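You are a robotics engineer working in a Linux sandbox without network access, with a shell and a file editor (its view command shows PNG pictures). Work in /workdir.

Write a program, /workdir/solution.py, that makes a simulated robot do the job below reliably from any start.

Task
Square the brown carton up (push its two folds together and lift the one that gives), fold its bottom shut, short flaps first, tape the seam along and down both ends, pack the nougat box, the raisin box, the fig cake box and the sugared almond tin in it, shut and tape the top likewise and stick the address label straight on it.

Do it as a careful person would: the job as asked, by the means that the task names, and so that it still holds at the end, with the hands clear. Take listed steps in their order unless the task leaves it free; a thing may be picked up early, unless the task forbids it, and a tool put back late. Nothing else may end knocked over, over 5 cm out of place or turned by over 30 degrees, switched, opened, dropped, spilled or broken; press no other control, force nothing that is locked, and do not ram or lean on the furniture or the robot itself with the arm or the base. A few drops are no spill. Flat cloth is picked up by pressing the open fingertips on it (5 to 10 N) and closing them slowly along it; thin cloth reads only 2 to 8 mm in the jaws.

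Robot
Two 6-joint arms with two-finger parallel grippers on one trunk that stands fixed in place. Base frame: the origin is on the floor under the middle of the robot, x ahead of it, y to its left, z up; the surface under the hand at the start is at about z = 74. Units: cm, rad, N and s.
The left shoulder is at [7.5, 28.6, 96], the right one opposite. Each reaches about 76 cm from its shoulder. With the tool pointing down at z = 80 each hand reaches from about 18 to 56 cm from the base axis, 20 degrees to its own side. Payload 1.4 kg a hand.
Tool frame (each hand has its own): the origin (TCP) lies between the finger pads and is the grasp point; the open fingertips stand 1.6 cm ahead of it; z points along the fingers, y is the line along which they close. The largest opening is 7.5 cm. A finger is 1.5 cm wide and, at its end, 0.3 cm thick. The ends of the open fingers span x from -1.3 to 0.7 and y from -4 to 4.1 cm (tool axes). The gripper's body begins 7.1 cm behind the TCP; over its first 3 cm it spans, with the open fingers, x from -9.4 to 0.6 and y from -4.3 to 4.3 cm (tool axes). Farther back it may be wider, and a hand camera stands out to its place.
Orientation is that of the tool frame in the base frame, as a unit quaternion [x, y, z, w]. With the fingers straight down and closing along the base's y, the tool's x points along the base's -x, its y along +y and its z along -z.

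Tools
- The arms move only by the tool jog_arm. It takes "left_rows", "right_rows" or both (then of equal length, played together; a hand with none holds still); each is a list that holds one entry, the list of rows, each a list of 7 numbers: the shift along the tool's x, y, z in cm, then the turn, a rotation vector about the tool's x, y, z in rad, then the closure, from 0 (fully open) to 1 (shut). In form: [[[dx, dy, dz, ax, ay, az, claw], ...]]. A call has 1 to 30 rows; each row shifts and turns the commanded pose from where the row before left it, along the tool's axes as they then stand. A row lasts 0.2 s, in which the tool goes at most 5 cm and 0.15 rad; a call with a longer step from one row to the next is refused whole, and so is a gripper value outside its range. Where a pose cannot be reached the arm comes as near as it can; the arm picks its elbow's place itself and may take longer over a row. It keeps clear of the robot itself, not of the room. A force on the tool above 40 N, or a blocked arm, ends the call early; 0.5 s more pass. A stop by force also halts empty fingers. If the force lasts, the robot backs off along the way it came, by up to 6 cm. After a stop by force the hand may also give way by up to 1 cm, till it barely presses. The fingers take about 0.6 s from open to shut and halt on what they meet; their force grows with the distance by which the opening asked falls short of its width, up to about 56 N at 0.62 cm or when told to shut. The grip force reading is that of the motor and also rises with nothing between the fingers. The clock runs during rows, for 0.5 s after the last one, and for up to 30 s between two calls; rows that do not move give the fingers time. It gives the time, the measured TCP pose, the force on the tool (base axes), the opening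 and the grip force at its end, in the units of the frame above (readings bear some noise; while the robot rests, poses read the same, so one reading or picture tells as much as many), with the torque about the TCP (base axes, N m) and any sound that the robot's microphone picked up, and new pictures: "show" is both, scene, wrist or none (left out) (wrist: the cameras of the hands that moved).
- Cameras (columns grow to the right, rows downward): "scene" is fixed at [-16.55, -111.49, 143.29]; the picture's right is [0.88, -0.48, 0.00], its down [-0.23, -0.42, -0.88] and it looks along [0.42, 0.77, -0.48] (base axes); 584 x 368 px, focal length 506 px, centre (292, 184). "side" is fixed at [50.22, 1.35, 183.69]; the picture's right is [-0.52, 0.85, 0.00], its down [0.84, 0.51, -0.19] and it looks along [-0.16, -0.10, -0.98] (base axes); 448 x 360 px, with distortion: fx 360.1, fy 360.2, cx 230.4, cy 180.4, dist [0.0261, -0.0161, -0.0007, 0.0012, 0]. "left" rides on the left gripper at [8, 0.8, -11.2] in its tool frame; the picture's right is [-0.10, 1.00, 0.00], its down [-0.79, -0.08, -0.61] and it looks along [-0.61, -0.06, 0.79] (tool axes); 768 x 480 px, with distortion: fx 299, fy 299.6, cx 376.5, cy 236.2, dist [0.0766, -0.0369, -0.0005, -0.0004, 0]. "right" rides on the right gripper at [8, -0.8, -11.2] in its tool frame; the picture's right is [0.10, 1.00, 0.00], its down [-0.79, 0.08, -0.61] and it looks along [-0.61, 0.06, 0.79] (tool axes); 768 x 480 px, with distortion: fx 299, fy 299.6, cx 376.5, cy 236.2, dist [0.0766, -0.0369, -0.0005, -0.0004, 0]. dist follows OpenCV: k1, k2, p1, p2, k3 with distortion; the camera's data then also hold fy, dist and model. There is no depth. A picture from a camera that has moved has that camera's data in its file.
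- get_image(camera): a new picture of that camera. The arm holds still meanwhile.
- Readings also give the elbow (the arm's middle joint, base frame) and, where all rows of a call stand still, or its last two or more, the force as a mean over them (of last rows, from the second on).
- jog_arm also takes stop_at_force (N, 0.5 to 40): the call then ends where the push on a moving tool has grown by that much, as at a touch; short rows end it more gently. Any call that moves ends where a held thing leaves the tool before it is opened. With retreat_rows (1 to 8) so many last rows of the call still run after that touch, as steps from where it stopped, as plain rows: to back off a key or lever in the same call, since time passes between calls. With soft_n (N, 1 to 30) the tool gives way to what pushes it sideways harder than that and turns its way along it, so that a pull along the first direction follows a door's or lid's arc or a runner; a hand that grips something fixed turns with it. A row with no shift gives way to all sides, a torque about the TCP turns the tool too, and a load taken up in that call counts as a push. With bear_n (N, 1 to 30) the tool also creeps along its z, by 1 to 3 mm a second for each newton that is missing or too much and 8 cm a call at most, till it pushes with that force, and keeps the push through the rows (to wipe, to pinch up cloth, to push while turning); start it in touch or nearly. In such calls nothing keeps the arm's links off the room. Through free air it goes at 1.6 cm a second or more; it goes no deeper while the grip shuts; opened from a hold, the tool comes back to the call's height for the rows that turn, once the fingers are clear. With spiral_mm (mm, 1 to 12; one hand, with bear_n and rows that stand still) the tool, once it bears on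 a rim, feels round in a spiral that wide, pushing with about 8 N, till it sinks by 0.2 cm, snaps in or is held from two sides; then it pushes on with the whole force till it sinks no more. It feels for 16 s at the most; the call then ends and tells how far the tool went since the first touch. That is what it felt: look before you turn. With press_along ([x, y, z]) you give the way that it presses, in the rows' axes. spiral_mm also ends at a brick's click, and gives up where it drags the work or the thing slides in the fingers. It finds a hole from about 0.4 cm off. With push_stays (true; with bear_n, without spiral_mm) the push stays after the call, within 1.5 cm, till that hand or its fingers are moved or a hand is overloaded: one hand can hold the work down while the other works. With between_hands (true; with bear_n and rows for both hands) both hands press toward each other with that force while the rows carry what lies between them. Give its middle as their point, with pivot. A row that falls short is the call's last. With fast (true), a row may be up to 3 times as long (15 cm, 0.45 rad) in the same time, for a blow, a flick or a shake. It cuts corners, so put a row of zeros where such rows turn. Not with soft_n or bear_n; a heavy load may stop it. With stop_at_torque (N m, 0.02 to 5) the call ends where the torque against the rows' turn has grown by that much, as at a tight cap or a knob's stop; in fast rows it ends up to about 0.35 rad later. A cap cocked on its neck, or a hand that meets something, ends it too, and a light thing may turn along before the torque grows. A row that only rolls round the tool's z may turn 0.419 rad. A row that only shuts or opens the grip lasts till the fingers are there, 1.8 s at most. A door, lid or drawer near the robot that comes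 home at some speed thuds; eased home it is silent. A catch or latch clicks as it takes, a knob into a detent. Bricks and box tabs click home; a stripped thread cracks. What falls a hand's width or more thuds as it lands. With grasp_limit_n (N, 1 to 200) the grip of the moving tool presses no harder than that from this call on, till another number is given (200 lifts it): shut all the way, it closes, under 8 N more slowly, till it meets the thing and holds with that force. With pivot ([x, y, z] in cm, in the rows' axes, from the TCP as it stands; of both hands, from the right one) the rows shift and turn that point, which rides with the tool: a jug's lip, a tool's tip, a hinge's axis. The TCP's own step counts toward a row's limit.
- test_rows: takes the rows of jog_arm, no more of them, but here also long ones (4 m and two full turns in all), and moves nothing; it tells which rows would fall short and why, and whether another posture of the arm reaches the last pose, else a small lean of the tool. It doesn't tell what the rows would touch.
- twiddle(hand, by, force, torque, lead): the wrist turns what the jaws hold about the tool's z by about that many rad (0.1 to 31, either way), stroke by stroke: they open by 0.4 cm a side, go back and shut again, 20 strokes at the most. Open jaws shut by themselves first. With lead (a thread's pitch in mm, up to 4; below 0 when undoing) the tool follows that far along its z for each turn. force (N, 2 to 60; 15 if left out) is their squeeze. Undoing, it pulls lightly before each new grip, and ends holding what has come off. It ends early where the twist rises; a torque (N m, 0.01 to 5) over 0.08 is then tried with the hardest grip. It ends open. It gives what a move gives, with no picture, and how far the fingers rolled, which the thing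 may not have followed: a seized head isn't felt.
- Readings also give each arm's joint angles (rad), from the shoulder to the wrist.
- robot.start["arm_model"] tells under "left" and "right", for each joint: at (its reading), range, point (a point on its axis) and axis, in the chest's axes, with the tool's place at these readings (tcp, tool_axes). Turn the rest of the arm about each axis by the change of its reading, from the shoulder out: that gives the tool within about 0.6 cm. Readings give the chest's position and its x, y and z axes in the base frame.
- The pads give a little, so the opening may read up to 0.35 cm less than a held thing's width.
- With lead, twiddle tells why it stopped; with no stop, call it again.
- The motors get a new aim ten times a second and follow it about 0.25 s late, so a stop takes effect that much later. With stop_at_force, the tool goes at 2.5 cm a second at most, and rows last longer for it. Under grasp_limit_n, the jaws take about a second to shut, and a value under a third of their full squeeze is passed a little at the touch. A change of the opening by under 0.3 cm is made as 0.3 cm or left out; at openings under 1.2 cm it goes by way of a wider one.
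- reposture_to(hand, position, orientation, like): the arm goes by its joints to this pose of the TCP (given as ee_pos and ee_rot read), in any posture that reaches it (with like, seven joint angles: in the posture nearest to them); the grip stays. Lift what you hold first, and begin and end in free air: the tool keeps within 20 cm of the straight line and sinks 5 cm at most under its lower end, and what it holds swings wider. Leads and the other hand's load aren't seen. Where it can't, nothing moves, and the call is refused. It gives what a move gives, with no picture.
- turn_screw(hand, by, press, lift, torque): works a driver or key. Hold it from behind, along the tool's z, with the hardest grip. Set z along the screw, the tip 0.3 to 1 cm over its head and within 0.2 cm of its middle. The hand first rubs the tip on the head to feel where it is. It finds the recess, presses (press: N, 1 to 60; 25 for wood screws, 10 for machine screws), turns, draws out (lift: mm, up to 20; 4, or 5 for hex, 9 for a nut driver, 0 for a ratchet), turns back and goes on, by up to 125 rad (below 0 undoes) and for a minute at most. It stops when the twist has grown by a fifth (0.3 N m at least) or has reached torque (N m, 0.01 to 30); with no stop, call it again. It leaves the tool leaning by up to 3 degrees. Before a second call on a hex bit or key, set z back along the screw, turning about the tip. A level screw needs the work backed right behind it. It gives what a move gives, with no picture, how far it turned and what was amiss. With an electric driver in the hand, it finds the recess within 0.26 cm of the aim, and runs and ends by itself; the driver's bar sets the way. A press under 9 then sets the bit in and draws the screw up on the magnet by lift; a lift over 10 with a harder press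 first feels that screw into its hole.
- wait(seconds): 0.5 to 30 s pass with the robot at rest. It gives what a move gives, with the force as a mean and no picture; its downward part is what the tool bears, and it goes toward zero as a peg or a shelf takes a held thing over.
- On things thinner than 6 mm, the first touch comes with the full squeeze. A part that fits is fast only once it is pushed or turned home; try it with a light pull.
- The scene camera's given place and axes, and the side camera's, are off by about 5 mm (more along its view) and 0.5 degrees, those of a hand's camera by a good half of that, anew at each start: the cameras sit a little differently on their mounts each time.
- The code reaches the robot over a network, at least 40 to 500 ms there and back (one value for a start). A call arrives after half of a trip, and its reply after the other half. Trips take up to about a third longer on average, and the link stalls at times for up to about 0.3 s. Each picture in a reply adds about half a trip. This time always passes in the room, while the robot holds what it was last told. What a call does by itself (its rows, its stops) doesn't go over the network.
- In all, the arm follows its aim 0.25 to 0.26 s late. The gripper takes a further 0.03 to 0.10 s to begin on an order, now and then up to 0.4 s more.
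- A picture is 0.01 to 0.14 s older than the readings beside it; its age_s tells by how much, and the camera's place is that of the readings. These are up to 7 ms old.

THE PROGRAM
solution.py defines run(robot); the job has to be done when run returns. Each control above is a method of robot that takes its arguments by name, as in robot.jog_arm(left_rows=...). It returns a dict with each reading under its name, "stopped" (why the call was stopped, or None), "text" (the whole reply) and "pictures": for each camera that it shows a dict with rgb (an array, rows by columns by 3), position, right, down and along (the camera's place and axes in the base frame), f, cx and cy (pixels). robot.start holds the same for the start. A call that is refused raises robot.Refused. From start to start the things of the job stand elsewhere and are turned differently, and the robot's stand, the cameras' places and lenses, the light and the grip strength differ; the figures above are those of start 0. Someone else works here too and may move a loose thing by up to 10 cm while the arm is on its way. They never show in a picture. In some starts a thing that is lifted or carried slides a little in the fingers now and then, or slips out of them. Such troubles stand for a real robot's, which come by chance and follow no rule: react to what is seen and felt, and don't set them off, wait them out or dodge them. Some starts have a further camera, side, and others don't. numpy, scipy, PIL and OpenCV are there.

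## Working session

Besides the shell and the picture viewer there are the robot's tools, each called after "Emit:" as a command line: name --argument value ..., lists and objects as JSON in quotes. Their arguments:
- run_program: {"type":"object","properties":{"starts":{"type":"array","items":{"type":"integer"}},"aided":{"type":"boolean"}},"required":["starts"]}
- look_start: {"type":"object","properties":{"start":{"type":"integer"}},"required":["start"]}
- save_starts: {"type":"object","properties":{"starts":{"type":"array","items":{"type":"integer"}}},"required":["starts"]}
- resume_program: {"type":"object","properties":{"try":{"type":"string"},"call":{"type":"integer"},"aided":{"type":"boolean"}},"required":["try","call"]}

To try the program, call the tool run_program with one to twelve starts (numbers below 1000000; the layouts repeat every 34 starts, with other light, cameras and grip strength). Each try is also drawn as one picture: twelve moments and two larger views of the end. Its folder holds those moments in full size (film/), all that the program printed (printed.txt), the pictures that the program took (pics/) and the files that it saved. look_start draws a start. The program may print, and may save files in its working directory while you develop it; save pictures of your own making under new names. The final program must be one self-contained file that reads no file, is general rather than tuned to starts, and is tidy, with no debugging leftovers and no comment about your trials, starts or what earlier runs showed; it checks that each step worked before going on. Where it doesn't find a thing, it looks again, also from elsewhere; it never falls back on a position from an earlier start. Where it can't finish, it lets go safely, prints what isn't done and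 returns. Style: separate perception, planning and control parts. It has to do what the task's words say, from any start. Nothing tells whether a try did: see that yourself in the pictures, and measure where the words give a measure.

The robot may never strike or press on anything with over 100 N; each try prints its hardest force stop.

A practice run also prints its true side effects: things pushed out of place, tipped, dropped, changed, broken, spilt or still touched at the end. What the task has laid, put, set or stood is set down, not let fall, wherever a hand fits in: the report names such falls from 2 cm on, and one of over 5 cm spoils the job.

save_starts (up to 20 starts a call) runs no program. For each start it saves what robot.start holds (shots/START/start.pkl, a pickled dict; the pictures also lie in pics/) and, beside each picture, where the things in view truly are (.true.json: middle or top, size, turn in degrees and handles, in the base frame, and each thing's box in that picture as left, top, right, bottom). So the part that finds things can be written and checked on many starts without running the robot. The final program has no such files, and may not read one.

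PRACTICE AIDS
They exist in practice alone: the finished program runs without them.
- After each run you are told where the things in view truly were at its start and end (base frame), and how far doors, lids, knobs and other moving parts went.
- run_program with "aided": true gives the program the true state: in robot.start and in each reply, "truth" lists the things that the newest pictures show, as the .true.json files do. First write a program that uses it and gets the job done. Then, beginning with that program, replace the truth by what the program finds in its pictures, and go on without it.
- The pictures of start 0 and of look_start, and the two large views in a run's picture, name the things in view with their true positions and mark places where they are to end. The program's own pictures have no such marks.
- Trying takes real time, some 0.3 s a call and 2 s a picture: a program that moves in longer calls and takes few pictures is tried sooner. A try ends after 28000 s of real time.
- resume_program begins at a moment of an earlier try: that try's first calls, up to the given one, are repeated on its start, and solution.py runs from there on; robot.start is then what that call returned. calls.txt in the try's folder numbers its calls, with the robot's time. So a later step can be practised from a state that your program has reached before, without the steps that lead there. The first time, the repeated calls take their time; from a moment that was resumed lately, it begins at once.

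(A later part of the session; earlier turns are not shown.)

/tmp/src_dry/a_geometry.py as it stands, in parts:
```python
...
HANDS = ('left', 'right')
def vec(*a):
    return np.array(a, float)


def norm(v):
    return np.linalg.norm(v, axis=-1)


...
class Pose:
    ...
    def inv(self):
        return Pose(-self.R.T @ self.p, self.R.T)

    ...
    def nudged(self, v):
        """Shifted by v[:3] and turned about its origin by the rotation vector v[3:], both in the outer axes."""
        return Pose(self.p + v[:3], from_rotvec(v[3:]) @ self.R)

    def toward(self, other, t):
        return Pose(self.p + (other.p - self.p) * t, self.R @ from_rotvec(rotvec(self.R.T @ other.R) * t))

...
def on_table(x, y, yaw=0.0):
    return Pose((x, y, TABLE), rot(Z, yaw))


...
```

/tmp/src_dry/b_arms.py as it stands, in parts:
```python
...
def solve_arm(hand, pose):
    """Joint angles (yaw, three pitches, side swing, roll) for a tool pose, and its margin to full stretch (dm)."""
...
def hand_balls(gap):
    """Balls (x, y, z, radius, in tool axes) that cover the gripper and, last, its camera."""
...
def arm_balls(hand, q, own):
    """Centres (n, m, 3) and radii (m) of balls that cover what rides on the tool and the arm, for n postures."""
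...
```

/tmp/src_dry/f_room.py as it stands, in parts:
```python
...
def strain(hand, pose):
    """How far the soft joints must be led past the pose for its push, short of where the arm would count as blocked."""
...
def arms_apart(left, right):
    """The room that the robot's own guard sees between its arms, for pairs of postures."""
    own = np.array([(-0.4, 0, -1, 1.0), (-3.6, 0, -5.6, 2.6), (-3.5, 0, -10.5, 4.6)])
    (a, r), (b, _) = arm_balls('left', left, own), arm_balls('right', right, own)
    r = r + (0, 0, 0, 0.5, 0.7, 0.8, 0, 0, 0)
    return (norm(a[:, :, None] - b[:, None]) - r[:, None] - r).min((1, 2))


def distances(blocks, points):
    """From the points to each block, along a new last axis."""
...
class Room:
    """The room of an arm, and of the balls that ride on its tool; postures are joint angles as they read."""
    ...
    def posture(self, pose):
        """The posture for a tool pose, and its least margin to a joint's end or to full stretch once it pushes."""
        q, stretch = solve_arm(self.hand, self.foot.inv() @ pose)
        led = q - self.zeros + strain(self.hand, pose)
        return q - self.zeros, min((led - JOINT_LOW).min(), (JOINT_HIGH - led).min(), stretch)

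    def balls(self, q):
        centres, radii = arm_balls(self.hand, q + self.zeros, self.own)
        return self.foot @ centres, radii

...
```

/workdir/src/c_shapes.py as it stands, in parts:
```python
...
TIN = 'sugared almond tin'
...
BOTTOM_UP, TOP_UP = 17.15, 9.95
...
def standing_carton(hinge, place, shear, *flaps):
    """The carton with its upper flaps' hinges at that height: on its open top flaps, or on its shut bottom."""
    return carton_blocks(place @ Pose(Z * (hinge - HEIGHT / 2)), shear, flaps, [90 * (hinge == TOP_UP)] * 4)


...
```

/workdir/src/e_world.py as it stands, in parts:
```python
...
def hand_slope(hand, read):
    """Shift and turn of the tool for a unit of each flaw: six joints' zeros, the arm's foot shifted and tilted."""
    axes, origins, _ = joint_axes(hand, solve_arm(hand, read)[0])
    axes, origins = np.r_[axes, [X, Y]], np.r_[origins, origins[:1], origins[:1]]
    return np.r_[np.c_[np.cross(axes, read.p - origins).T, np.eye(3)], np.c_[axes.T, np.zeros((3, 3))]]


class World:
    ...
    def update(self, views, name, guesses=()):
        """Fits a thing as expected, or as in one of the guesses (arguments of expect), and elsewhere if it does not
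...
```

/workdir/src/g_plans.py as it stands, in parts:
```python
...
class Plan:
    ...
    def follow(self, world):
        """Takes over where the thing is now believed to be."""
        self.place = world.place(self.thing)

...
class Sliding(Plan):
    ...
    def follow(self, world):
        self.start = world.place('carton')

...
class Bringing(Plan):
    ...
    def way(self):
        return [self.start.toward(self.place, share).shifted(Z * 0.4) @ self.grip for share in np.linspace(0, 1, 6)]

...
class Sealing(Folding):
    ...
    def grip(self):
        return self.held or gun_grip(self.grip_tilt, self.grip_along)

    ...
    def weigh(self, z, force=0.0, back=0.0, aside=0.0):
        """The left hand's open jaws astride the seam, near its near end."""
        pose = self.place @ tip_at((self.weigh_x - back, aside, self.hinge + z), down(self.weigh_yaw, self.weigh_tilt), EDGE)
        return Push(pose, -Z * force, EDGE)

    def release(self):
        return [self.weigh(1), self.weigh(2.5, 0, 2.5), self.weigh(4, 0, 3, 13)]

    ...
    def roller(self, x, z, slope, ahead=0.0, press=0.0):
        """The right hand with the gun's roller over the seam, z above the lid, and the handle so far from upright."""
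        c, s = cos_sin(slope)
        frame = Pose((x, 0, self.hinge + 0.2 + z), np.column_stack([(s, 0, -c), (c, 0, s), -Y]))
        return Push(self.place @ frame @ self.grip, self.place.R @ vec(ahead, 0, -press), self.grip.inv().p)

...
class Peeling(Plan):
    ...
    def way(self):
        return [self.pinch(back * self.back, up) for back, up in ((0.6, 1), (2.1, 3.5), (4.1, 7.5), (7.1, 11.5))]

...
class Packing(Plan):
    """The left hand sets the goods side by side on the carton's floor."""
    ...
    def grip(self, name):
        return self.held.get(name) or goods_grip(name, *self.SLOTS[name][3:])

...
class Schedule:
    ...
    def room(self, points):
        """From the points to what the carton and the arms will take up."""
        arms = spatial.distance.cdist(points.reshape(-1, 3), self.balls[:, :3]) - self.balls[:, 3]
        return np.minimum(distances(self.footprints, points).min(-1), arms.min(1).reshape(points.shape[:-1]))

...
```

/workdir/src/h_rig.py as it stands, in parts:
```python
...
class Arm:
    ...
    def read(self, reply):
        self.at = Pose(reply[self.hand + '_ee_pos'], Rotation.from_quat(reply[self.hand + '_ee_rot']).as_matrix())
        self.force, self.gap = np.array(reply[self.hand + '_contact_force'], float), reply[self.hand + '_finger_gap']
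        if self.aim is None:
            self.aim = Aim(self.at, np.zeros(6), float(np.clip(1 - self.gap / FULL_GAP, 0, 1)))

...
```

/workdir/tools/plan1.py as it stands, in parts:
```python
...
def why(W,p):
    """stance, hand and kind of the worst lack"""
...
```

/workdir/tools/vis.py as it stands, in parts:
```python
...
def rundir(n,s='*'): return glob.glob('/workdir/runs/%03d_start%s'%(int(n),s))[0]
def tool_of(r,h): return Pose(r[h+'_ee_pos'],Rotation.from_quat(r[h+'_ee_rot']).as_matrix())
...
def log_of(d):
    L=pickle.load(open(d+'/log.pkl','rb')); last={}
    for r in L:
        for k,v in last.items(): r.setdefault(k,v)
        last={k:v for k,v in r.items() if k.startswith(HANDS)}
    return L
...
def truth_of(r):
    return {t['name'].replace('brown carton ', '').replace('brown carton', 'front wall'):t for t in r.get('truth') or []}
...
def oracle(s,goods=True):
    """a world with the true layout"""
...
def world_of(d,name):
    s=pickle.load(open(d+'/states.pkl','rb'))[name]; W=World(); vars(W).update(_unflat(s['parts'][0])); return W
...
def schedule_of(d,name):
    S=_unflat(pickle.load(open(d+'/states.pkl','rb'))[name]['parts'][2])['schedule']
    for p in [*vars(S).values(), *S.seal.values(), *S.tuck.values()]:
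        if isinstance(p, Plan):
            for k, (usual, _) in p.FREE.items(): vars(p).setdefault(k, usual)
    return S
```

```bash
cd /workdir; cat > /tmp/t.py <<'E'
exec(open('/workdir/tools/vis.py').read())
d=rundir(110); L={r['call']:r for r in log_of(d)}
names=['tip','mid','motor','wrist','wr+','j4','f1','f2','elbow']
own = np.array([(-0.4, 0, -1, 1.0), (-3.6, 0, -5.6, 2.6), (-3.5, 0, -10.5, 4.6)])
def ap(l,r):
    (a, rr), (b, _) = arm_balls('left', l, own), arm_balls('right', r, own)
    rr = rr + (0, 0, 0, 0.5, 0.7, 0.8, 0, 0, 0)
    D=(norm(a[0][:, None] - b[0][None]) - rr[:, None] - rr); o=np.argsort(D.ravel())[:3]
    return ' '.join('%s-%s %.1f'%(names[k//9],names[k%9],D.ravel()[k]) for k in o)
for c in (383,384,385,835,836,837,838,839,840,880,881,882):
    r=L[c]; q=[solve_arm(h,tool_of(r,h))[0] for h in HANDS]
    print(c,r['where'].split()[0],ap(*q), np.array(r['left_joint angles']),np.array(r['right_joint angles']),[ (k,v) for k,v in r.items() if 'reach' in k])
print(np.array(L[837]['args']['left_rows'][0]))
S=schedule_of(d,'24'); p=S.seal[TOP_UP]; print({k:round(float(getattr(p,k)),1) for k in p.FREE},p.lack)
E
python3 /tmp/t.py; sed -n 1,40p tools/fitarms2.py
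```

```text
383 lay_far_half:2561 wr+-tip 12.9 motor-tip 14.3 mid-tip 14.8 [0.97 0.07 0.   1.95 0.47 2.11 0.58] [0.02 0.12 0.   1.81 0.73 0.43 1.57] []
384 views:2035 wr+-tip 12.9 motor-tip 14.3 mid-tip 14.8 [0.97 0.07 0.   1.95 0.47 2.11 0.58] [0.02 0.12 0.   1.81 0.73 0.43 1.57] []
385 views:2035 wr+-tip 12.9 motor-tip 14.3 mid-tip 14.8 [0.97 0.07 0.   1.95 0.47 2.11 0.58] [0.02 0.12 0.   1.81 0.73 0.43 1.57] []
835 roll:2482 wr+-motor 5.3 wr+-mid 6.6 wr+-tip 7.4 [1.03 0.74 0.   1.44 0.41 2.13 0.62] [0.03 0.29 0.   1.85 0.4  0.57 1.67] []
836 roll:2482 wr+-motor 3.6 wr+-mid 4.3 wr+-tip 5.1 [1.03 0.74 0.   1.44 0.41 2.13 0.62] [0.04 0.21 0.   1.92 0.45 0.56 1.67] []
837 lay_far_half:2561 wr+-motor 2.9 wr+-mid 3.8 wr+-tip 4.7 [1.02 0.75 0.   1.38 0.49 2.13 0.63] [0.04 0.21 0.   1.92 0.45 0.56 1.67] [('left hand out of reach, approached as far as the arm can', 'row 5 (row 5: the arm would meet the other arm; short by 1.2 cm and 0.035 rad)')]
838 back_off:2118 wr+-motor 2.9 wr+-mid 3.8 wr+-tip 4.7 [1.02 0.75 0.   1.38 0.49 2.13 0.63] [0.04 0.21 0.   1.92 0.45 0.56 1.67] [('left hand out of reach, approached as far as the arm can', 'row 1 (row 1: the arm would meet the other arm; short by 1.4 cm and 0.017 rad)')]
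839 back_off:2119 wr+-motor 2.9 wr+-mid 3.8 wr+-tip 4.7 [1.02 0.75 0.   1.38 0.49 2.13 0.63] [0.04 0.21 0.   1.92 0.45 0.56 1.67] [('left hand out of reach, approached as far as the arm can', 'row 1 (row 1: the arm would meet the other arm; short by 1.4 cm and 0.017 rad)')]
840 back_off:2130 wr+-j4 6.0 wr+-motor 6.6 wr+-f1 7.5 [1.09 0.62 0.   1.36 0.69 2.15 0.69] [0.04 0.21 0.   1.92 0.45 0.56 1.67] [('left hand out of reach, approached as far as the arm can', 'row 1 (row 1: the arm would meet the other arm; short by 1.4 cm and 0.017 rad)')]
880 roll:2482 wr+-motor 5.5 wr+-j4 6.3 wr+-mid 7.0 [1.01 0.81 0.   1.24 0.67 2.07 0.6 ] [-0.01  0.36  0.    1.87  0.23  0.47  1.62] [('right hand out of reach, approached as far as the arm can', "row 1 (row 1: the arm can't take that pose from this posture; short by 0.7 cm and 0.0 rad)"), ('left hand out of reach, approached as far as the arm can', 'row 1 (row 1: the arm would meet the other arm; short by 1.4 cm and 0.017 rad)')]
881 roll:2482 wr+-motor 4.0 wr+-mid 5.2 wr+-tip 5.6 [1.01 0.81 0.   1.24 0.67 2.07 0.6 ] [-0.01  0.3   0.    1.92  0.29  0.48  1.61] [('right hand out of reach, approached as far as the arm can', "row 1 (row 1: the arm can't take that pose from this posture; short by 0.7 cm and 0.0 rad)"), ('left hand out of reach, approached as far as the arm can', 'row 1 (row 1: the arm would meet the other arm; short by 1.4 cm and 0.017 rad)')]
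882 roll:2482 wr+-motor 2.9 wr+-mid 3.9 wr+-tip 4.2 [1.01 0.81 0.   1.24 0.67 2.07 0.6 ] [-0.01  0.25  0.    1.98  0.27  0.48  1.61] [('right hand out of reach, approached as far as the arm can', 'row 2 (row 2: the arm would meet the other arm; short by 0.5 cm and 0.017 rad)'), ('left hand out of reach, approached as far as the arm can', 'row 1 (row 1: the arm would meet the other arm; short by 1.4 cm and 0.017 rad)')]
[[-1.81 -0.56 -0.74  0.01 -0.03 -0.02  0.2 ]
 [-1.34 -0.32 -0.65  0.01 -0.03 -0.02  0.2 ]
 [-1.4  -0.36 -0.64  0.01 -0.03 -0.02  0.2 ]
 [-1.47 -0.4  -0.62  0.01 -0.04 -0.02  0.2 ]
 [-1.48 -0.41 -0.61  0.01 -0.04 -0.02  0.2 ]
 [-1.2  -0.33 -0.44  0.01 -0.03 -0.02  0.2 ]
 [-1.12 -0.32 -0.37  0.01 -0.03 -0.02  0.2 ]
 [-1.13 -0.32 -0.36  0.01 -0.03 -0.02  0.2 ]
 [ 1.31  0.1  -1.4  -0.    0.01  0.01  0.2 ]
 [ 0.46 -0.05 -1.39 -0.   -0.    0.    0.2 ]
 [ 0.04  1.46 -0.1   0.01  0.   -0.    0.2 ]
 [ 0.27  1.51 -0.32 -0.    0.    0.    0.2 ]
 [ 0.26  1.5  -0.32 -0.    0.    0.    0.2 ]
 [ 0.25  1.49 -0.32 -0.    0.    0.    0.2 ]
 [ 0.23  1.49 -0.32 -0.    0.    0.    0.2 ]
 [ 0.22  1.48 -0.32 -0.    0.    0.    0.2 ]
 [ 0.21  1.47 -0.32 -0.    0.    0.    0.2 ]
 [ 0.2   1.46 -0.32 -0.    0.    0.    0.2 ]
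 [ 0.2   1.46 -0.32 -0.    0.    0.    0.2 ]
 [ 0.    0.    0.    0.    0.    0.    0.2 ]]
{'lean': 20.0, 'weigh_tilt': 48.0, 'weigh_x': -6.5, 'weigh_yaw': -10.0, 'grip_tilt': 31.7, 'grip_along': -18.6, 'shift': 10.1, 'side_lean': 41.1} 1.6446221487469734
exec(open('/workdir/tools/fitarms.py').read().split('def spheres')[0])
def base(h):
    p,R,J=G[h]; out=J[:,3]-J[:,0]; out[:,2]=0; out/=np.linalg.norm(out,axis=1)[:,None]; dn=J[:,3]-J[:,2]; dn/=np.linalg.norm(dn,axis=1)[:,None]
    return np.cross(dn,np.cross(Z,out))
FW={h:base(h) for h in HANDS}
print(FW['left'][0],G['left'][2][0])
def spheres(h,par):
    p,R,J=G[h]; T=par[8:].reshape(-1,3); n=len(T)
    C=p[:,None]+np.einsum('nij,kj->nki',R,np.c_[T[:,0],np.zeros(n),T[:,1]])
    C=np.concatenate([C,np.stack([J[:,3],J[:,2],J[:,2]*.7+J[:,1]*.3,J[:,2]*.35+J[:,1]*.65,J[:,3]+FW[h]*par[6],J[:,3]+FW[h]*par[7]],1)],1)
    return C,np.r_[T[:,2],par[:6]]
def dist(par):
    a,r=spheres('left',par); b,_=spheres('right',par)
    return (np.linalg.norm(a[:,:,None]-b[:,None],axis=-1)-r[:,None]-r[None]).reshape(len(y),-1)
def loss(par,k=2):
    d=dist(par); m=-np.logaddexp.reduce(-d*5,1)/5
    p=.002+.88/(1+np.exp(np.clip(m*k,-40,40)))
    return -np.log(np.where(y,p,1-p)).sum()+0.02*((par-p0)**2).sum()
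p0=np.r_[4,5,4,4,3,3,6.5,-5,np.ravel([(0,0,1),(-2,-4,2),(-4.4,-9,5),(8,-12,1)])]
r=optimize.minimize(loss,p0,method='L-BFGS-B',options=dict(maxiter=70))
d=dist(r.x); m=d.min(1)
print(r.fun,r.x[:8],r.x[8:].reshape(-1,3).round(1).tolist())
for lo in range(-8,8): k=(m>lo)&(m<=lo+1); print(lo,'%d/%d'%(y[k].sum(),k.sum()),end='; ')
n=int(math.sqrt(d.shape[1])); k=d.argmin(1)[y]; print(np.bincount(np.r_[k//n,k%n],minlength=n))
```

```bash
cd /workdir; cat > /tmp/t.py <<'E'
__name__='x'
exec(open('/workdir/tools/plan1.py').read())
d=rundir(110); W=world_of(d,'end'); S=schedule_of(d,'24')
for hinge in (BOTTOM_UP,TOP_UP):
  p0=copy.copy(S.seal[hinge])
  if hinge==TOP_UP: p0.follow(W)
  for ch in ({},dict(weigh_tilt=54),dict(weigh_yaw=-22),dict(weigh_yaw=2),dict(weigh_x=-7.5),dict(HALFWAY=4),dict(slope=18),dict(slope=14)):
    p=copy.copy(p0); vars(p).update(ch); out=[]
    for l in (p.weigh(0.2,15),p.weigh(0.2),*p.release()[:2]):
        q=[]
        for h,pose in (('left',l),('right',p.roller(p.HALFWAY-0.8,p.ROLLER,ch.get('slope',24),0,6))):
            q.append(Room(W,h,hand_balls(0)).posture(pose)[0]+strain(h,pose))
        out.append(arms_apart(*q)[0])
    print(hinge,ch,np.array(out),why(W,p))
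E
python3 /tmp/t.py
```

```text
17.15 {} [5.65 4.35 4.41 6.6 ] 
17.15 {'weigh_tilt': 54} [7.64 6.07 6.08 7.89] 
17.15 {'weigh_yaw': -22} [5.65 5.55 5.41 7.08] 
17.15 {'weigh_yaw': 2} [5.18 2.86 2.87 5.27] 
17.15 {'weigh_x': -7.5} [6.59 5.14 5.18 7.44] 
17.15 {'HALFWAY': 4} [6.53 5.14 5.2  7.45] 
17.15 {'slope': 18} [7.65 6.15 6.17 8.43] 
17.15 {'slope': 14} [8.99 7.45 7.45 8.97] 
9.95 {} [5.72 4.04 4.09 6.21] 7rJ3
9.95 {'weigh_tilt': 54} [7.67 5.77 5.77 7.47] 7rJ3
9.95 {'weigh_yaw': -22} [5.39 5.06 4.97 6.66] 7rJ3
9.95 {'weigh_yaw': 2} [5.18 2.48 2.49 4.82] 7rJ3
9.95 {'weigh_x': -7.5} [6.63 4.8  4.84 7.04] 7rJ3
9.95 {'HALFWAY': 4} [6.58 4.81 4.86 7.05] 7rJ3
9.95 {'slope': 18} [7.72 5.86 5.87 8.08] 7rJ3
9.95 {'slope': 14} [9.07 7.18 7.18 9.44] 7rJ3
```

```bash
cd /workdir; ls runs/110_start38/c4[2-9]*_scene.png runs/110_start38/c5[5-7]*; python3 - <<'E'
import cv2,numpy as np,glob
d='/workdir/runs/110_start38/'
def g(c,cam): return cv2.imread(sorted(glob.glob(d+'c%03d_%s.png'%(c,cam)))[0])
fs=sorted(glob.glob(d+'c*.png'))
print([f.split('/')[-1][:-4] for f in fs if 420<int(f.split('/')[-1][1:4])<490])
E
```

```text
runs/110_start38/c422_scene.png
runs/110_start38/c435_scene.png
runs/110_start38/c451_scene.png
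runs/110_start38/c457_scene.png
runs/110_start38/c481_scene.png
runs/110_start38/c486_scene.png
runs/110_start38/c550_side.json
runs/110_start38/c550_side.png
runs/110_start38/c559_left.json
runs/110_start38/c559_left.png
runs/110_start38/c560_scene.json
runs/110_start38/c560_scene.png
runs/110_start38/c561_side.json
runs/110_start38/c561_side.png
runs/110_start38/c573_right.json
runs/110_start38/c573_right.png
runs/110_start38/c574_scene.json
runs/110_start38/c574_scene.png
runs/110_start38/c575_side.json
runs/110_start38/c575_side.png
runs/110_start38/c577_left.json
runs/110_start38/c577_left.png
runs/110_start38/c578_scene.json
runs/110_start38/c578_scene.png
runs/110_start38/c579_side.json
runs/110_start38/c579_side.png
['c421_left', 'c422_scene', 'c423_side', 'c433_left', 'c434_right', 'c435_scene', 'c436_side', 'c449_left', 'c450_right', 'c451_scene', 'c452_side', 'c455_left', 'c456_right', 'c457_scene', 'c458_side', 'c479_left', 'c480_right', 'c481_scene', 'c482_side', 'c485_right', 'c486_scene', 'c487_side']
```

```bash
cd /workdir; grep -n "heard" runs/110_start38/trace.txt | tr '\n' ' ' | sed 's/[0-9]*:#//g; s/heard//g' | cut -c1-900; python3 - <<'E'
import cv2,numpy as np,glob
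d='/workdir/runs/110_start38/'
g=lambda n:cv2.imread(d+n+'.png')
a=cv2.resize(g('c435_scene')[100:330,190:490],(640,490),interpolation=cv2.INTER_CUBIC)
b=cv2.resize(g('c481_scene')[110:340,160:460],(640,490),interpolation=cv2.INTER_CUBIC)
c=cv2.resize(g('c559_left'),(640,400)); e=cv2.resize(g('c577_left'),(640,400))
cv2.imwrite('/workdir/view/a.png',np.vstack([np.hstack([a,b]),np.hstack([c,e])]))
E
```

```text
370  rip 371  rip 380  rip 381  rip 382  rip 388  rip, rip 389  rip, rip 390  rip 412  rip 417  snap 822  rip 823  rip 824  snap, rip 825  rip 835  rip 836  rip 848  snap 867  rip 880  snap, rip 881  rip 882  rip 
```

View /workdir/view/a.png

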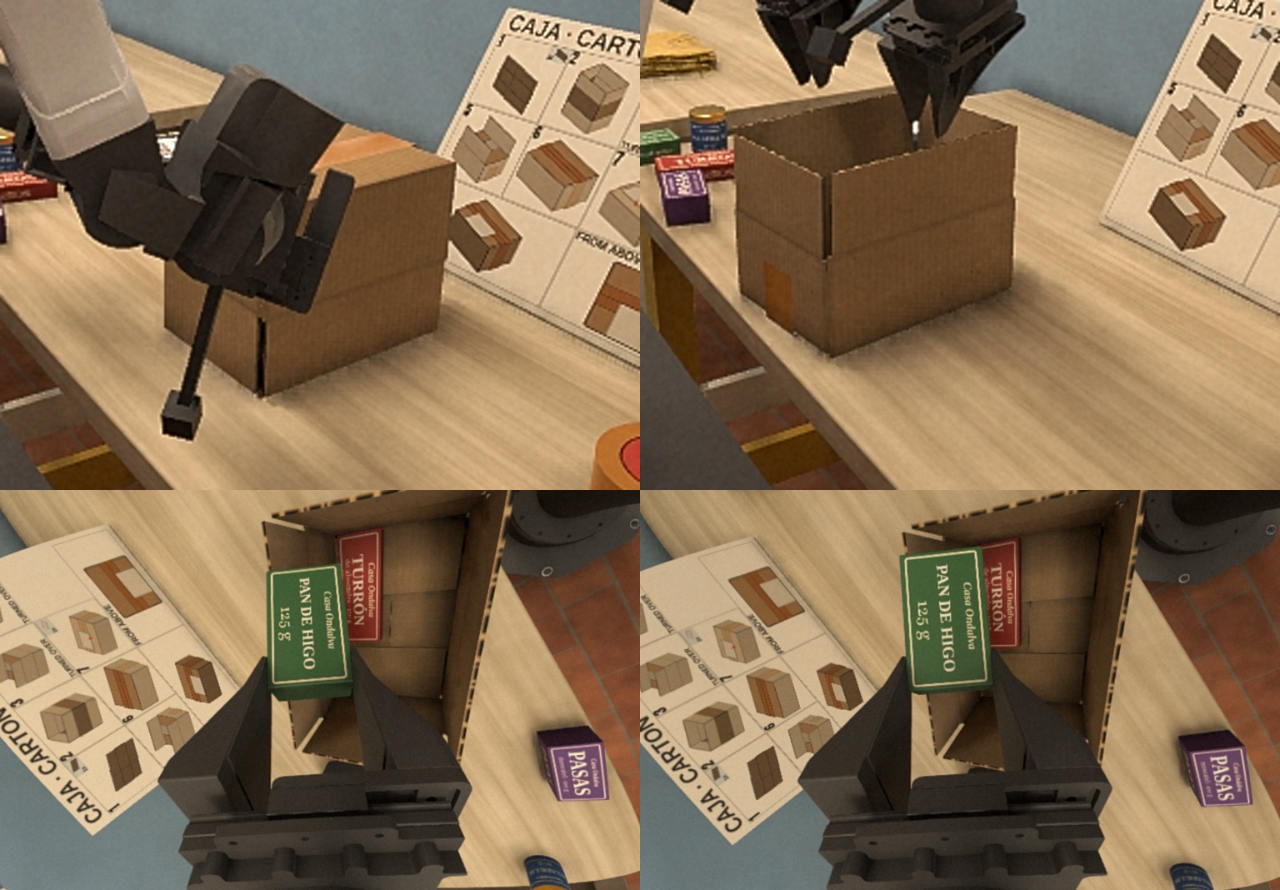

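```bash
cd /workdir; cat > tools/held.py <<'E'
# held.py run a b name hand: the held thing's true pose from the tool
exec(open('/workdir/tools/vis.py').read())
d=rundir(*sys.argv[1].split('_')); L=log_of(d); name=sys.argv[4]; h=sys.argv[5] if len(sys.argv)>5 else 'left'
np.set_printoptions(precision=1)
for r in L:
    if int(sys.argv[2])<=r['call']<=int(sys.argv[3]):
        T=truth_of(r); k=[n for n in T if name in n]
        if k:
            t=T[k[0]]; p=tool_of(r,h); p=p.nudged(hand_slope(h,p)@r['flaws'][h])
            print(r['call'],r['where'].split()[0],'in tool',p.inv()@vec(*t['centre']),'c',np.array(t['centre']),'yaw',t.get('yaw'),'tilt',t.get('tilt'),'gap %.1f F %s'%(r[h+'_finger_gap'],r[h+'_gripper_force']),r.get('heard') or '')
E
python3 tools/held.py 110 550 589 fig; python3 tools/tape.py 110 818 836 | cut -c1-170
```

```text
550 views:2035 in tool [ 1.5 -0.6  9. ] c [39.8 34.4 75.5] yaw 1.0 tilt 0 gap 7.5 F 0.1 
551 approach:2154 in tool [ 1.5 -0.7  9. ] c [39.8 34.4 75.5] yaw 1.0 tilt 0 gap 7.5 F 0.0 
552 approach:2154 in tool [ 1.5 -0.6  9. ] c [39.8 34.4 75.5] yaw 1.0 tilt 0 gap 7.5 F 0.1 
553 approach:2154 in tool [ 1.5 -0.5  9. ] c [39.8 34.4 75.5] yaw 1.0 tilt 0 gap 7.5 F 0.0 
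554 take:2401 in tool [ 1.9 -0.6  4.6] c [39.8 34.4 75.5] yaw 1.0 tilt 0 gap 7.5 F 0.1 
555 take:2402 in tool [ 2.2 -0.5  2. ] c [39.8 34.4 75.5] yaw 1.0 tilt 0 gap 7.5 F 0.2 
556 take:2403 in tool [ 2.1 -0.5  1.7] c [39.8 34.4 75.5] yaw 1.0 tilt 0 gap 5.4 F 11.0 
557 take:2407 in tool [0.6 0.1 3.9] c [40.9 34.8 80.9] yaw -14.0 tilt 42 gap 4.8 F 13.3 
558 approach:2149 in tool [-0.   0.2  3.7] c [42.7 -6.1 96.2] yaw 75.0 tilt 46 gap 4.8 F 13.6 
559 views:2035 in tool [-0.   0.2  3.7] c [42.7 -6.1 96.2] yaw 75.0 tilt 46 gap 4.8 F 13.6 
560 views:2035 in tool [-0.   0.2  3.7] c [42.7 -6.1 96.2] yaw 75.0 tilt 46 gap 4.8 F 13.6 
561 views:2035 in tool [-0.   0.2  3.7] c [42.7 -6.1 96.2] yaw 75.0 tilt 46 gap 4.8 F 13.6 
562 approach:2154 in tool [0.  0.1 3.7] c [42.2 -6.5 96.6] yaw 73.0 tilt 45 gap 4.8 F 13.6 
563 approach:2154 in tool [0.  0.1 3.7] c [42.4 -6.6 97.2] yaw 74.0 tilt 45 gap 4.8 F 13.2 
564 approach:2154 in tool [-0.   0.1  3.7] c [42.4 -6.6 97.1] yaw 74.0 tilt 45 gap 4.8 F 13.8 
565 lower:2413 in tool [-0.   0.2  3.7] c [42.2 -6.5 93.6] yaw 73.0 tilt 45 gap 4.8 F 13.5 
566 lower:2413 in tool [-0.   0.2  3.6] c [41.1 -5.7 86. ] yaw 64.0 tilt 41 gap 4.8 F 13.5 
567 lower:2413 in tool [0.  0.2 3.7] c [40.2 -5.3 82.3] yaw 60.0 tilt 41 gap 4.8 F 13.9 
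568 lower:2413 in tool [0.6 0.1 3.3] c [39.4 -5.1 80. ] yaw 60.0 tilt 27 gap 4.8 F 13.5 
569 back_off:2118 in tool [0.8 0.2 3.4] c [39.2 -5.  80. ] yaw 60.0 tilt 27 gap 4.8 F 13.5 
570 back_off:2119 in tool [0.8 0.2 3.4] c [39.2 -5.  80.1] yaw 60.0 tilt 27 gap 4.8 F 13.6 
571 back_off:2126 in tool [0.9 0.2 3.4] c [39.1 -4.9 86.7] yaw 59.0 tilt 27 gap 4.8 F 13.1 
572 seek:2048 in tool [0.9 0.2 3.4] c [39.1 -4.9 86.7] yaw 59.0 tilt 27 gap 4.8 F 13.9 
573 views:2035 in tool [0.9 0.2 3.4] c [39.1 -4.9 86.7] yaw 59.0 tilt 27 gap 4.8 F 13.9 
574 views:2035 in tool [0.9 0.2 3.4] c [39.1 -4.9 86.7] yaw 59.0 tilt 27 gap 4.8 F 13.9 
575 views:2035 in tool [0.9 0.2 3.4] c [39.1 -4.9 86.7] yaw 59.0 tilt 27 gap 4.8 F 13.9 
576 approach:2149 in tool [0.6 0.2 3.4] c [41.9 -6.7 96.8] yaw 67.0 tilt 34 gap 4.8 F 13.9 
577 views:2035 in tool [0.6 0.2 3.4] c [41.9 -6.7 96.8] yaw 67.0 tilt 34 gap 4.8 F 13.9 
578 views:2035 in tool [0.6 0.2 3.4] c [41.9 -6.7 96.8] yaw 67.0 tilt 34 gap 4.8 F 13.9 
579 views:2035 in tool [0.6 0.2 3.4] c [41.9 -6.7 96.8] yaw 67.0 tilt 34 gap 4.8 F 13.9 
580 approach:2154 in tool [1.  0.1 3.4] c [41.  -7.1 98.9] yaw 63.0 tilt 29 gap 4.8 F 13.5 
581 lower:2413 in tool [0.9 0.2 3.4] c [40.9 -7.  95.7] yaw 63.0 tilt 28 gap 4.8 F 13.7 
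582 lower:2413 in tool [1.  0.2 3.3] c [40.  -6.4 88.2] yaw 59.0 tilt 21 gap 4.8 F 13.8 
583 lower:2415 in tool [1.  0.2 3.3] c [40.3 -6.5 88.4] yaw 59.0 tilt 21 gap 4.8 F 13.5 
584 lower:2413 in tool [0.9 0.2 3.3] c [39.7 -6.  84.7] yaw 58.0 tilt 20 gap 4.8 F 13.6 
585 lower:2413 in tool [0.9 0.2 3.3] c [37.9 -4.9 79.6] yaw 57.0 tilt 19 gap 4.8 F 13.2 
586 lower:2416 in tool [1.  0.1 3.2] c [38.  -5.  77.6] yaw 57.0 tilt 19 gap 4.8 F 13.6 
587 lower:2418 in tool [1.  0.2 3.2] c [38.  -4.9 77.5] yaw 57.0 tilt 18 gap 4.8 F 13.3 
588 pack:2468 in tool [0.1 0.4 4.3] c [38.1 -4.6 76.2] yaw 56.0 tilt 0 gap 5.9 F 0.0 
589 pack:2469 in tool [-7.2 12.5 21.1] c [38.1 -4.6 76.2] yaw 56.0 tilt 0 gap 5.9 F 0.1 
818 tape c[46.1 -12.6] y-3 tip0.0 roller[14.7 -0.5 3.1] fl[90 86.] gun[-0.2 0.6 -0 ] s37 F[-2 0 -4] l9.8 
819 y_far_leg c[46.1 -12.6] y-3 tip0.0 roller[14.4 -0.4 0.9] fl[90 86.] gun[-0.3 0.7 0 ] s29 F[-3 0 -5] l9.8 
820 y_far_leg c[46.1 -12.6] y-3 tip0.0 roller[14.5 -0.5 -4.4] fl[90 86.] gun[-0.3 0.7 0.1] s19 F[-2 0 -5] l9.8 
821 lay_leg c[46.1 -12.6] y-3 tip0.0 roller[13.8 -0.5 -4.8] fl[90 86.] gun[-0.2 0.8 0 ] s10 F[2 0 -4] l9.8 
822 lay_leg c[46.1 -12.6] y-3 tip0.0 roller[12.4 -0.4 -5.1] fl[90 86.] gun[0.1 0.5 -0.1] s10 F[1 0 -5] l9.8 rip
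823 lay_leg c[46.1 -12.6] y-3 tip0.0 roller[12.4 -0.4 -5 ] fl[90 86.] gun[0.1 0.5 -0.1] s10 F[6 1 -5] l9.8 rip
824 lay_leg c[46.1 -12.6] y-3 tip0.0 roller[12.3 -0.6 -3.6] fl[90 86.] gun[0.1 0.5 -0.1] s13 F[6 0 -5] l9.8 snap, rip
825 lay_leg c[46.1 -12.6] y-3 tip0.0 roller[12.4 -0.8 -1.3] fl[90 86.] gun[0.1 0.4 -0.1] s20 F[6 0 -4] l9.8 rip
826 y_far_leg c[46.1 -12.6] y-3 tip0.0 roller[12.6 -0.4 0.4] fl[90 86.] gun[-0  0.4 -0.2] s28 F[4 0 -5] l9.8 
831 y_far_leg c[46 -12.6] y-3 tip-0.1 roller[12 -0.5 1.3] fl[90 86.] gun[-0.1 0.4 -0.2] s32 F[2 0 -4] l9.8 
832 y_far_leg c[46 -12.6] y-3 tip-0.1 roller[10.8 -0.4 2.3] fl[90 86.] gun[0  0.4 -0.2] s34 F[2 -1 -3] l9.8 
833 y_far_leg c[46 -12.6] y-3 tip-0.1 roller[10.7 -0.5 2.3] fl[90 86.] gun[-0  0.4 -0.1] s34 F[3 -1 -4] l9.8 
834 lay_seam c[46 -12.6] y-3 tip-0.1 roller[10.9 -0.6 1.8] fl[90 88.] gun[-0  0.5 0 ] s35 F[2 1 -1] l9.8 
835 lay_seam c[46 -12.7] y-3 tip-0.1 roller[7 -0.5 1.9] fl[90 88.] gun[-0  0.4 0.1] s32 F[2 -1 3] l9.8 rip
836 lay_seam c[46 -12.7] y-3 tip-0.1 roller[3.7 -0.5 1.9] fl[90 88.] gun[0 0.4 0.1] s29 F[1 -2 4] l9.8 rip
```

```bash
cd /workdir; python3 tools/tape.py 110 366 395 | cut -c1-150; python3 tools/tape.py 110 864 882 | cut -c1-150; python3 - <<'E'
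import cv2,numpy as np,glob
d='/workdir/runs/110_start38/'
g=lambda n:cv2.imread(d+n+'.png')
a=cv2.resize(g('c422_scene')[100:330,190:490],(640,490),interpolation=cv2.INTER_CUBIC)
b=cv2.resize(g('c451_scene')[70:300,160:460],(640,490),interpolation=cv2.INTER_CUBIC)
c=cv2.resize(g('c433_left'),(640,400)); e=cv2.resize(g('c452_side')[40:320],(640,400))
cv2.imwrite('/workdir/view/a.png',np.vstack([np.hstack([a,b]),np.hstack([c,e])]))
E
```

```text
366 lay_leg c[42.9 -12.7] y-2 tip-0.1 roller[13 -0.6 -6.7] fl[90 88.] gun[-0.2 0.9 -0.3] s9 F[1 -1 -5] l17.1 
367 lay_leg c[42.9 -12.6] y-2 tip-0.1 roller[14.3 -0.5 -4.2] fl[90 89.] gun[-0.3 0.8 -0.3] s11 F[0 0 -4] l17.1 
368 lay_leg c[42.8 -12.6] y-1 tip-0.1 roller[12.4 -0.4 -5.5] fl[90 89.] gun[0.1 0.6 -0.2] s10 F[4 0 -4] l17.1 
369 lay_leg c[42.8 -12.6] y-1 tip-0.1 roller[12.4 -0.4 -5.2] fl[90 89.] gun[0.1 0.6 -0.3] s10 F[9 -2 -3] l17.1 
370 lay_leg c[42.7 -12.5] y-1 tip-0.1 roller[12.3 -0.8 -3.2] fl[90 89.] gun[0.1 0.6 -0.3] s13 F[7 0 -4] l17.1 rip
371 lay_leg c[42.6 -12.5] y-1 tip0.5 roller[12.4 -1 -1.6] fl[90 89.] gun[0.1 0.6 -0.3] s20 F[6 0 -4] l17.1 rip
372 y_far_leg c[42.7 -12.5] y-1 tip-0.1 roller[12.5 -1  0.4] fl[90 89.] gun[0  0.6 -0.3] s28 F[2 -1 -3] l17.1 
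377 y_far_leg c[42.7 -12.5] y-1 tip-0.1 roller[12.1 -0.2 1.2] fl[90 89.] gun[-0  0.6 -0.2] s32 F[2 -1 -4] l17.1 
378 y_far_leg c[42.7 -12.5] y-1 tip-0.1 roller[10.8 -0.2 2.1] fl[90 89.] gun[-0  0.6 -0.2] s34 F[0 -1 -4] l17.1 
379 y_far_leg c[42.7 -12.5] y-1 tip-0.1 roller[10.5 -0.1 2.1] fl[90 89.] gun[-0  0.5 -0.2] s35 F[2 0 -4] l17.1 
380 lay_seam c[42.7 -12.5] y-1 tip-0.1 roller[10.4 -0.2 1.8] fl[90 90.] gun[-0.1 0.6 -0 ] s35 F[1 -2 1] l17.1 rip
381 lay_seam c[42.7 -12.5] y-1 tip-0.1 roller[7.8 -0.2 1.6] fl[90 90.] gun[-0  0.6 0.1] s33 F[1 1 3] l17.1 rip
382 lay_seam c[42.7 -12.5] y-1 tip-0.1 roller[3.8 -0.3 1.8] fl[90 90.] gun[0  0.5 -0 ] s30 F[3 -2 3] l17.1 rip
383 _far_half c[42.7 -12.5] y-1 tip-0.1 roller[3.7 -0.3 1.8] fl[90 90.] gun[0.1 0.5 -0 ] s30 F[2 -1 4] l21.5 
388 lay_seam c[42.7 -12.5] y-1 tip-0.1 roller[-1.8 0.1 1.7] fl[90 90.] gun[-0.1 0.5 -0.1] s36 F[1 -1 5] l21.5 rip, rip
389 lay_seam c[42.7 -12.5] y-1 tip-0.1 roller[-6.4 0  1.6] fl[90 90.] gun[0  0.4 -0 ] s43 F[2 0 3] l21.5 rip, rip
390 lay_seam c[42.7 -12.5] y-1 tip-0.1 roller[-10.3  0.2  1.6] fl[90 90.] gun[0  0.4 -0.1] s46 F[0 0 4] l21.5 rip
391 near_half c[42.7 -12.5] y-1 tip-0.1 roller[-10.8  0.3  1.9] fl[90 90.] gun[0.1 0.3 -0.3] s46 F[0 -1 -5] l21.5 
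392 near_half c[42.7 -12.5] y-1 tip-0.1 roller[-14.1  0.1  0.3] fl[90 90.] gun[0  0.3 -0.3] s43 F[1 -1 -4] l21.5 
393 near_half c[42.7 -12.5] y-1 tip-0.1 roller[-14.4  0.1 -1.8] fl[90 90.] gun[0.2 0.2 -0.4] s43 F[0 -2 -4] l21.5 
394 near_half c[42.7 -12.5] y-1 tip-0.1 roller[-13.5 -0.1 -2.7] fl[90 90.] gun[-0  0.4 -0.4] s42 F[-1 0 -3] l21.5 
395 near_half c[42.7 -12.5] y-1 tip-0.1 roller[-13.6  0  -2.7] fl[90 90.] gun[0.1 0.3 -0.4] s41 F[-1 0 -5] l21.4 
864 y_far_leg c[46 -12.7] y-3 tip-0.2 roller[14.1 -0.7 -3.9] fl[90 88.] gun[-0.3 0.8 -0.2] s18 F[-2 0 -4] l10.1 
865 lay_leg c[46 -12.7] y-3 tip-0.2 roller[12.8 -0.7 -5.9] fl[90 88.] gun[0.6 0.8 2.2] s8 F[2 0 -4] l10.1 
866 lay_leg c[46 -12.7] y-3 tip-0.2 roller[13 -0.6 -5.7] fl[90 88.] gun[0.5 0.7 2.2] s8 F[1 0 -5] l10.1 
867 lay_leg c[46 -12.7] y-3 tip-0.1 roller[13.2 0.7 -3 ] fl[90 88.] gun[-0.4 0.5 -0.7] s14 F[2 1 -5] l10.1 rip
868 lay_leg c[46 -12.7] y-3 tip-0.1 roller[12.9 0.2 -3.4] fl[90 88.] gun[-0.3 0.7 -0.1] s11 F[0 1 -3] l10.1 
869 lay_leg c[46 -12.7] y-3 tip-0.1 roller[12.7 -0.5 -3.9] fl[90 88.] gun[0  0.5 -0.2] s15 F[2 0 -6] l10.1 
870 lay_leg c[46 -12.7] y-3 tip-0.1 roller[12.6 -0.6 -0.2] fl[90 88.] gun[-0  0.5 -0.1] s23 F[4 -1 -4] l10.1 
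871 y_far_leg c[46 -12.7] y-3 tip-0.1 roller[14.6 -0.8 1.8] fl[90 88.] gun[-0.1 0.5 -0.1] s34 F[2 -1 -5] l10.1 
872 y_far_leg c[46 -12.7] y-3 tip-0.1 roller[13.3 -0.6 0.6] fl[90 88.] gun[-0.1 0.4 -0.2] s34 F[3 -1 -3] l10.1 
877 y_far_leg c[46 -12.7] y-3 tip-0.1 roller[12.5 -0.5 2 ] fl[90 88.] gun[-0.1 0.4 -0.2] s38 F[3 -1 -4] l10.1 
878 y_far_leg c[46 -12.7] y-3 tip-0.1 roller[10.7 -0.5 2.7] fl[90 88.] gun[-0  0.4 -0.1] s39 F[2 -2 -4] l10.1 
879 y_far_leg c[46 -12.7] y-3 tip-0.1 roller[10.5 -0.5 2.2] fl[90 88.] gun[-0.1 0.3 -0.1] s39 F[1 0 -4] l10.1 
880 lay_seam c[46 -12.7] y-3 tip-0.1 roller[10.5 -0.7 1.9] fl[90 88.] gun[-0.1 0.4 0.1] s39 F[-1 -1 1] l10.1 snap, rip
881 lay_seam c[46 -12.7] y-3 tip-0.1 roller[8.1 -0.7 1.8] fl[90 88.] gun[-0.1 0.4 0 ] s37 F[2 0 2] l10.1 rip
882 lay_seam c[46 -12.7] y-3 tip-0.1 roller[6.6 -0.6 1.8] fl[90 88.] gun[-0.1 0.4 0 ] s37 F[1 -3 2] l10.1 rip
```

View /workdir/view/a.png

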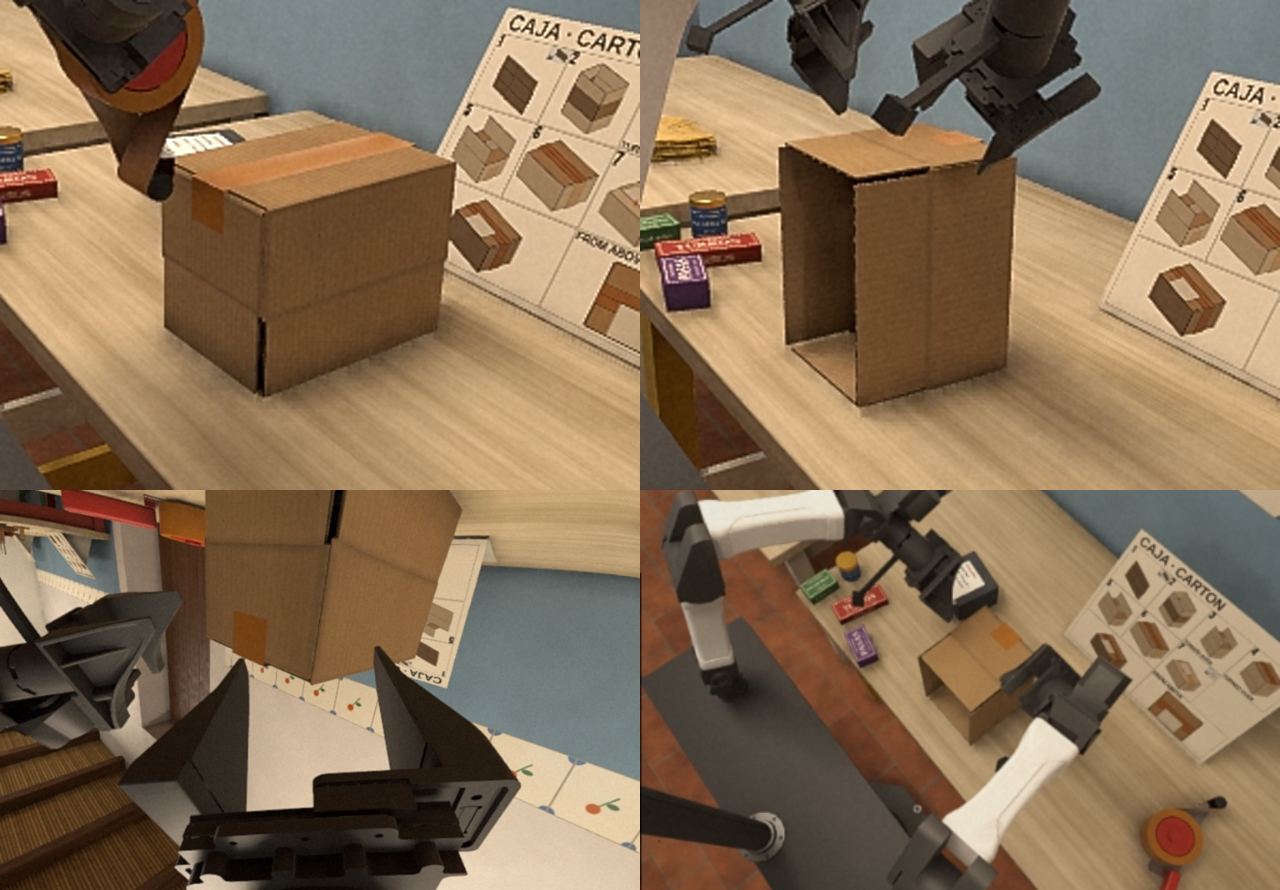

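```bash
cd /workdir; grep -n "heard" runs/109_start38/trace.txt | tr '\n' ' ' | sed 's/[0-9]*:#//g; s/heard//g' | cut -c1-400; echo; cat > /tmp/t.py <<'E'
__name__='x'
exec(open('/workdir/tools/plan1.py').read())
W=oracle(4); P=Packing(on_table(42,-2.5,56)); C=standing_carton(TOP_UP,P.place,0,0,0,0,0)
def ev(name,slot):
    Packing.SLOTS=dict(Packing.SLOTS,**{name:slot}); room=Room(W,'left',hand_balls(5.9)); out=[]
    w=P.way(name); feet=[a.toward(b,t) for a,b in zip(w[1:],w[2:]) for t in (0,.5)]+w[-1:]
    q,m=map(np.array,zip(*(room.posture(f@P.grip(name)) for f in feet)))
    c,r=room.balls(q); D=distances(C,c)-r[:,None]
    ends=D[...,[0,1,6,7]].min((0,2)); sides=D[...,[3,4,9,10]].min((0,2))
    return 'ends: body %.1f motor %.1f cam %.1f arm %.1f | sides: fing %.1f body %.1f cam %.1f arm %.1f | J %.2f'%(ends[:28].min(),ends[28],ends[29:32].min(),ends[32:].min(),sides[1:19].min(),sides[19:29].min(),sides[29:32].min(),sides[32:].min(),m.min())
for name,x,y,lean,opts in (('fig cake box',-4.7,1.7,-4,((2.5,-14),(1.5,-14),(1,-17),(0.5,-17),(0.5,-20),(0,-20))),('raisin box',4.7,1.7,-5,((2.6,-14),(1,-17),(0.5,-17),(0.5,-20))),('nougat box',-3.5,-4,-15,((1.5,-12),(0.5,-12),(0,-12),(0,-14))),(TIN,6.2,-3.9,-14,((0,-24),))):
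    for a,t in opts: print(name[:4],a,t,ev(name,(x,y,lean,a,t)))
E
python3 /tmp/t.py
```

```text
369  rip 379  rip 380  rip 381  rip 387  rip, rip 388  rip, rip 389  rip 411  rip 413  rip 417  snap 

fig  2.5 -14 ends: body 1.7 motor 2.8 cam 1.6 arm 0.8 | sides: fing 0.0 body 0.5 cam 2.5 arm 0.5 | J 0.47
fig  1.5 -14 ends: body 2.7 motor 3.8 cam 0.6 arm 1.7 | sides: fing 0.0 body 0.5 cam 2.5 arm 0.5 | J 0.44
fig  1 -17 ends: body 2.8 motor 3.7 cam 0.9 arm 1.3 | sides: fing 0.0 body 0.5 cam 2.5 arm 0.4 | J 0.45
fig  0.5 -17 ends: body 3.3 motor 4.2 cam 0.4 arm 1.8 | sides: fing 0.0 body 0.5 cam 2.5 arm 0.4 | J 0.44
fig  0.5 -20 ends: body 2.9 motor 3.5 cam 1.3 arm 0.9 | sides: fing 0.0 body 0.5 cam 2.5 arm 0.4 | J 0.46
fig  0 -20 ends: body 3.4 motor 4.0 cam 0.8 arm 1.4 | sides: fing 0.0 body 0.5 cam 2.5 arm 0.4 | J 0.45
rais 2.6 -14 ends: body 1.6 motor 2.7 cam 1.8 arm -0.4 | sides: fing -0.2 body 0.2 cam 2.2 arm 0.3 | J 0.33
rais 1 -17 ends: body 2.8 motor 3.7 cam 1.0 arm 0.0 | sides: fing -0.1 body 0.2 cam 2.2 arm 0.2 | J 0.34
rais 0.5 -17 ends: body 3.3 motor 4.2 cam 0.6 arm 0.6 | sides: fing -0.1 body 0.2 cam 2.2 arm 0.2 | J 0.35
rais 0.5 -20 ends: body 2.9 motor 3.5 cam 1.4 arm -0.5 | sides: fing -0.1 body 0.3 cam 2.2 arm 0.1 | J 0.32
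noug 1.5 -12 ends: body 1.8 motor 3.0 cam 1.3 arm 1.1 | sides: fing 0.1 body 1.3 cam 5.3 arm -0.5 | J 0.46
noug 0.5 -12 ends: body 2.8 motor 4.0 cam 0.3 arm 2.1 | sides: fing 0.1 body 1.3 cam 5.3 arm -0.5 | J 0.44
noug 0 -12 ends: body 3.3 motor 4.5 cam -0.2 arm 2.6 | sides: fing 0.1 body 1.3 cam 5.3 arm -0.5 | J 0.43
noug 0 -14 ends: body 3.0 motor 4.1 cam 0.3 arm 2.0 | sides: fing 0.0 body 1.2 cam 5.2 arm -0.7 | J 0.44
suga 0 -24 ends: body 4.4 motor 4.8 cam 1.6 arm 1.1 | sides: fing 0.3 body 1.3 cam 5.1 arm -0.7 | J 0.31
```

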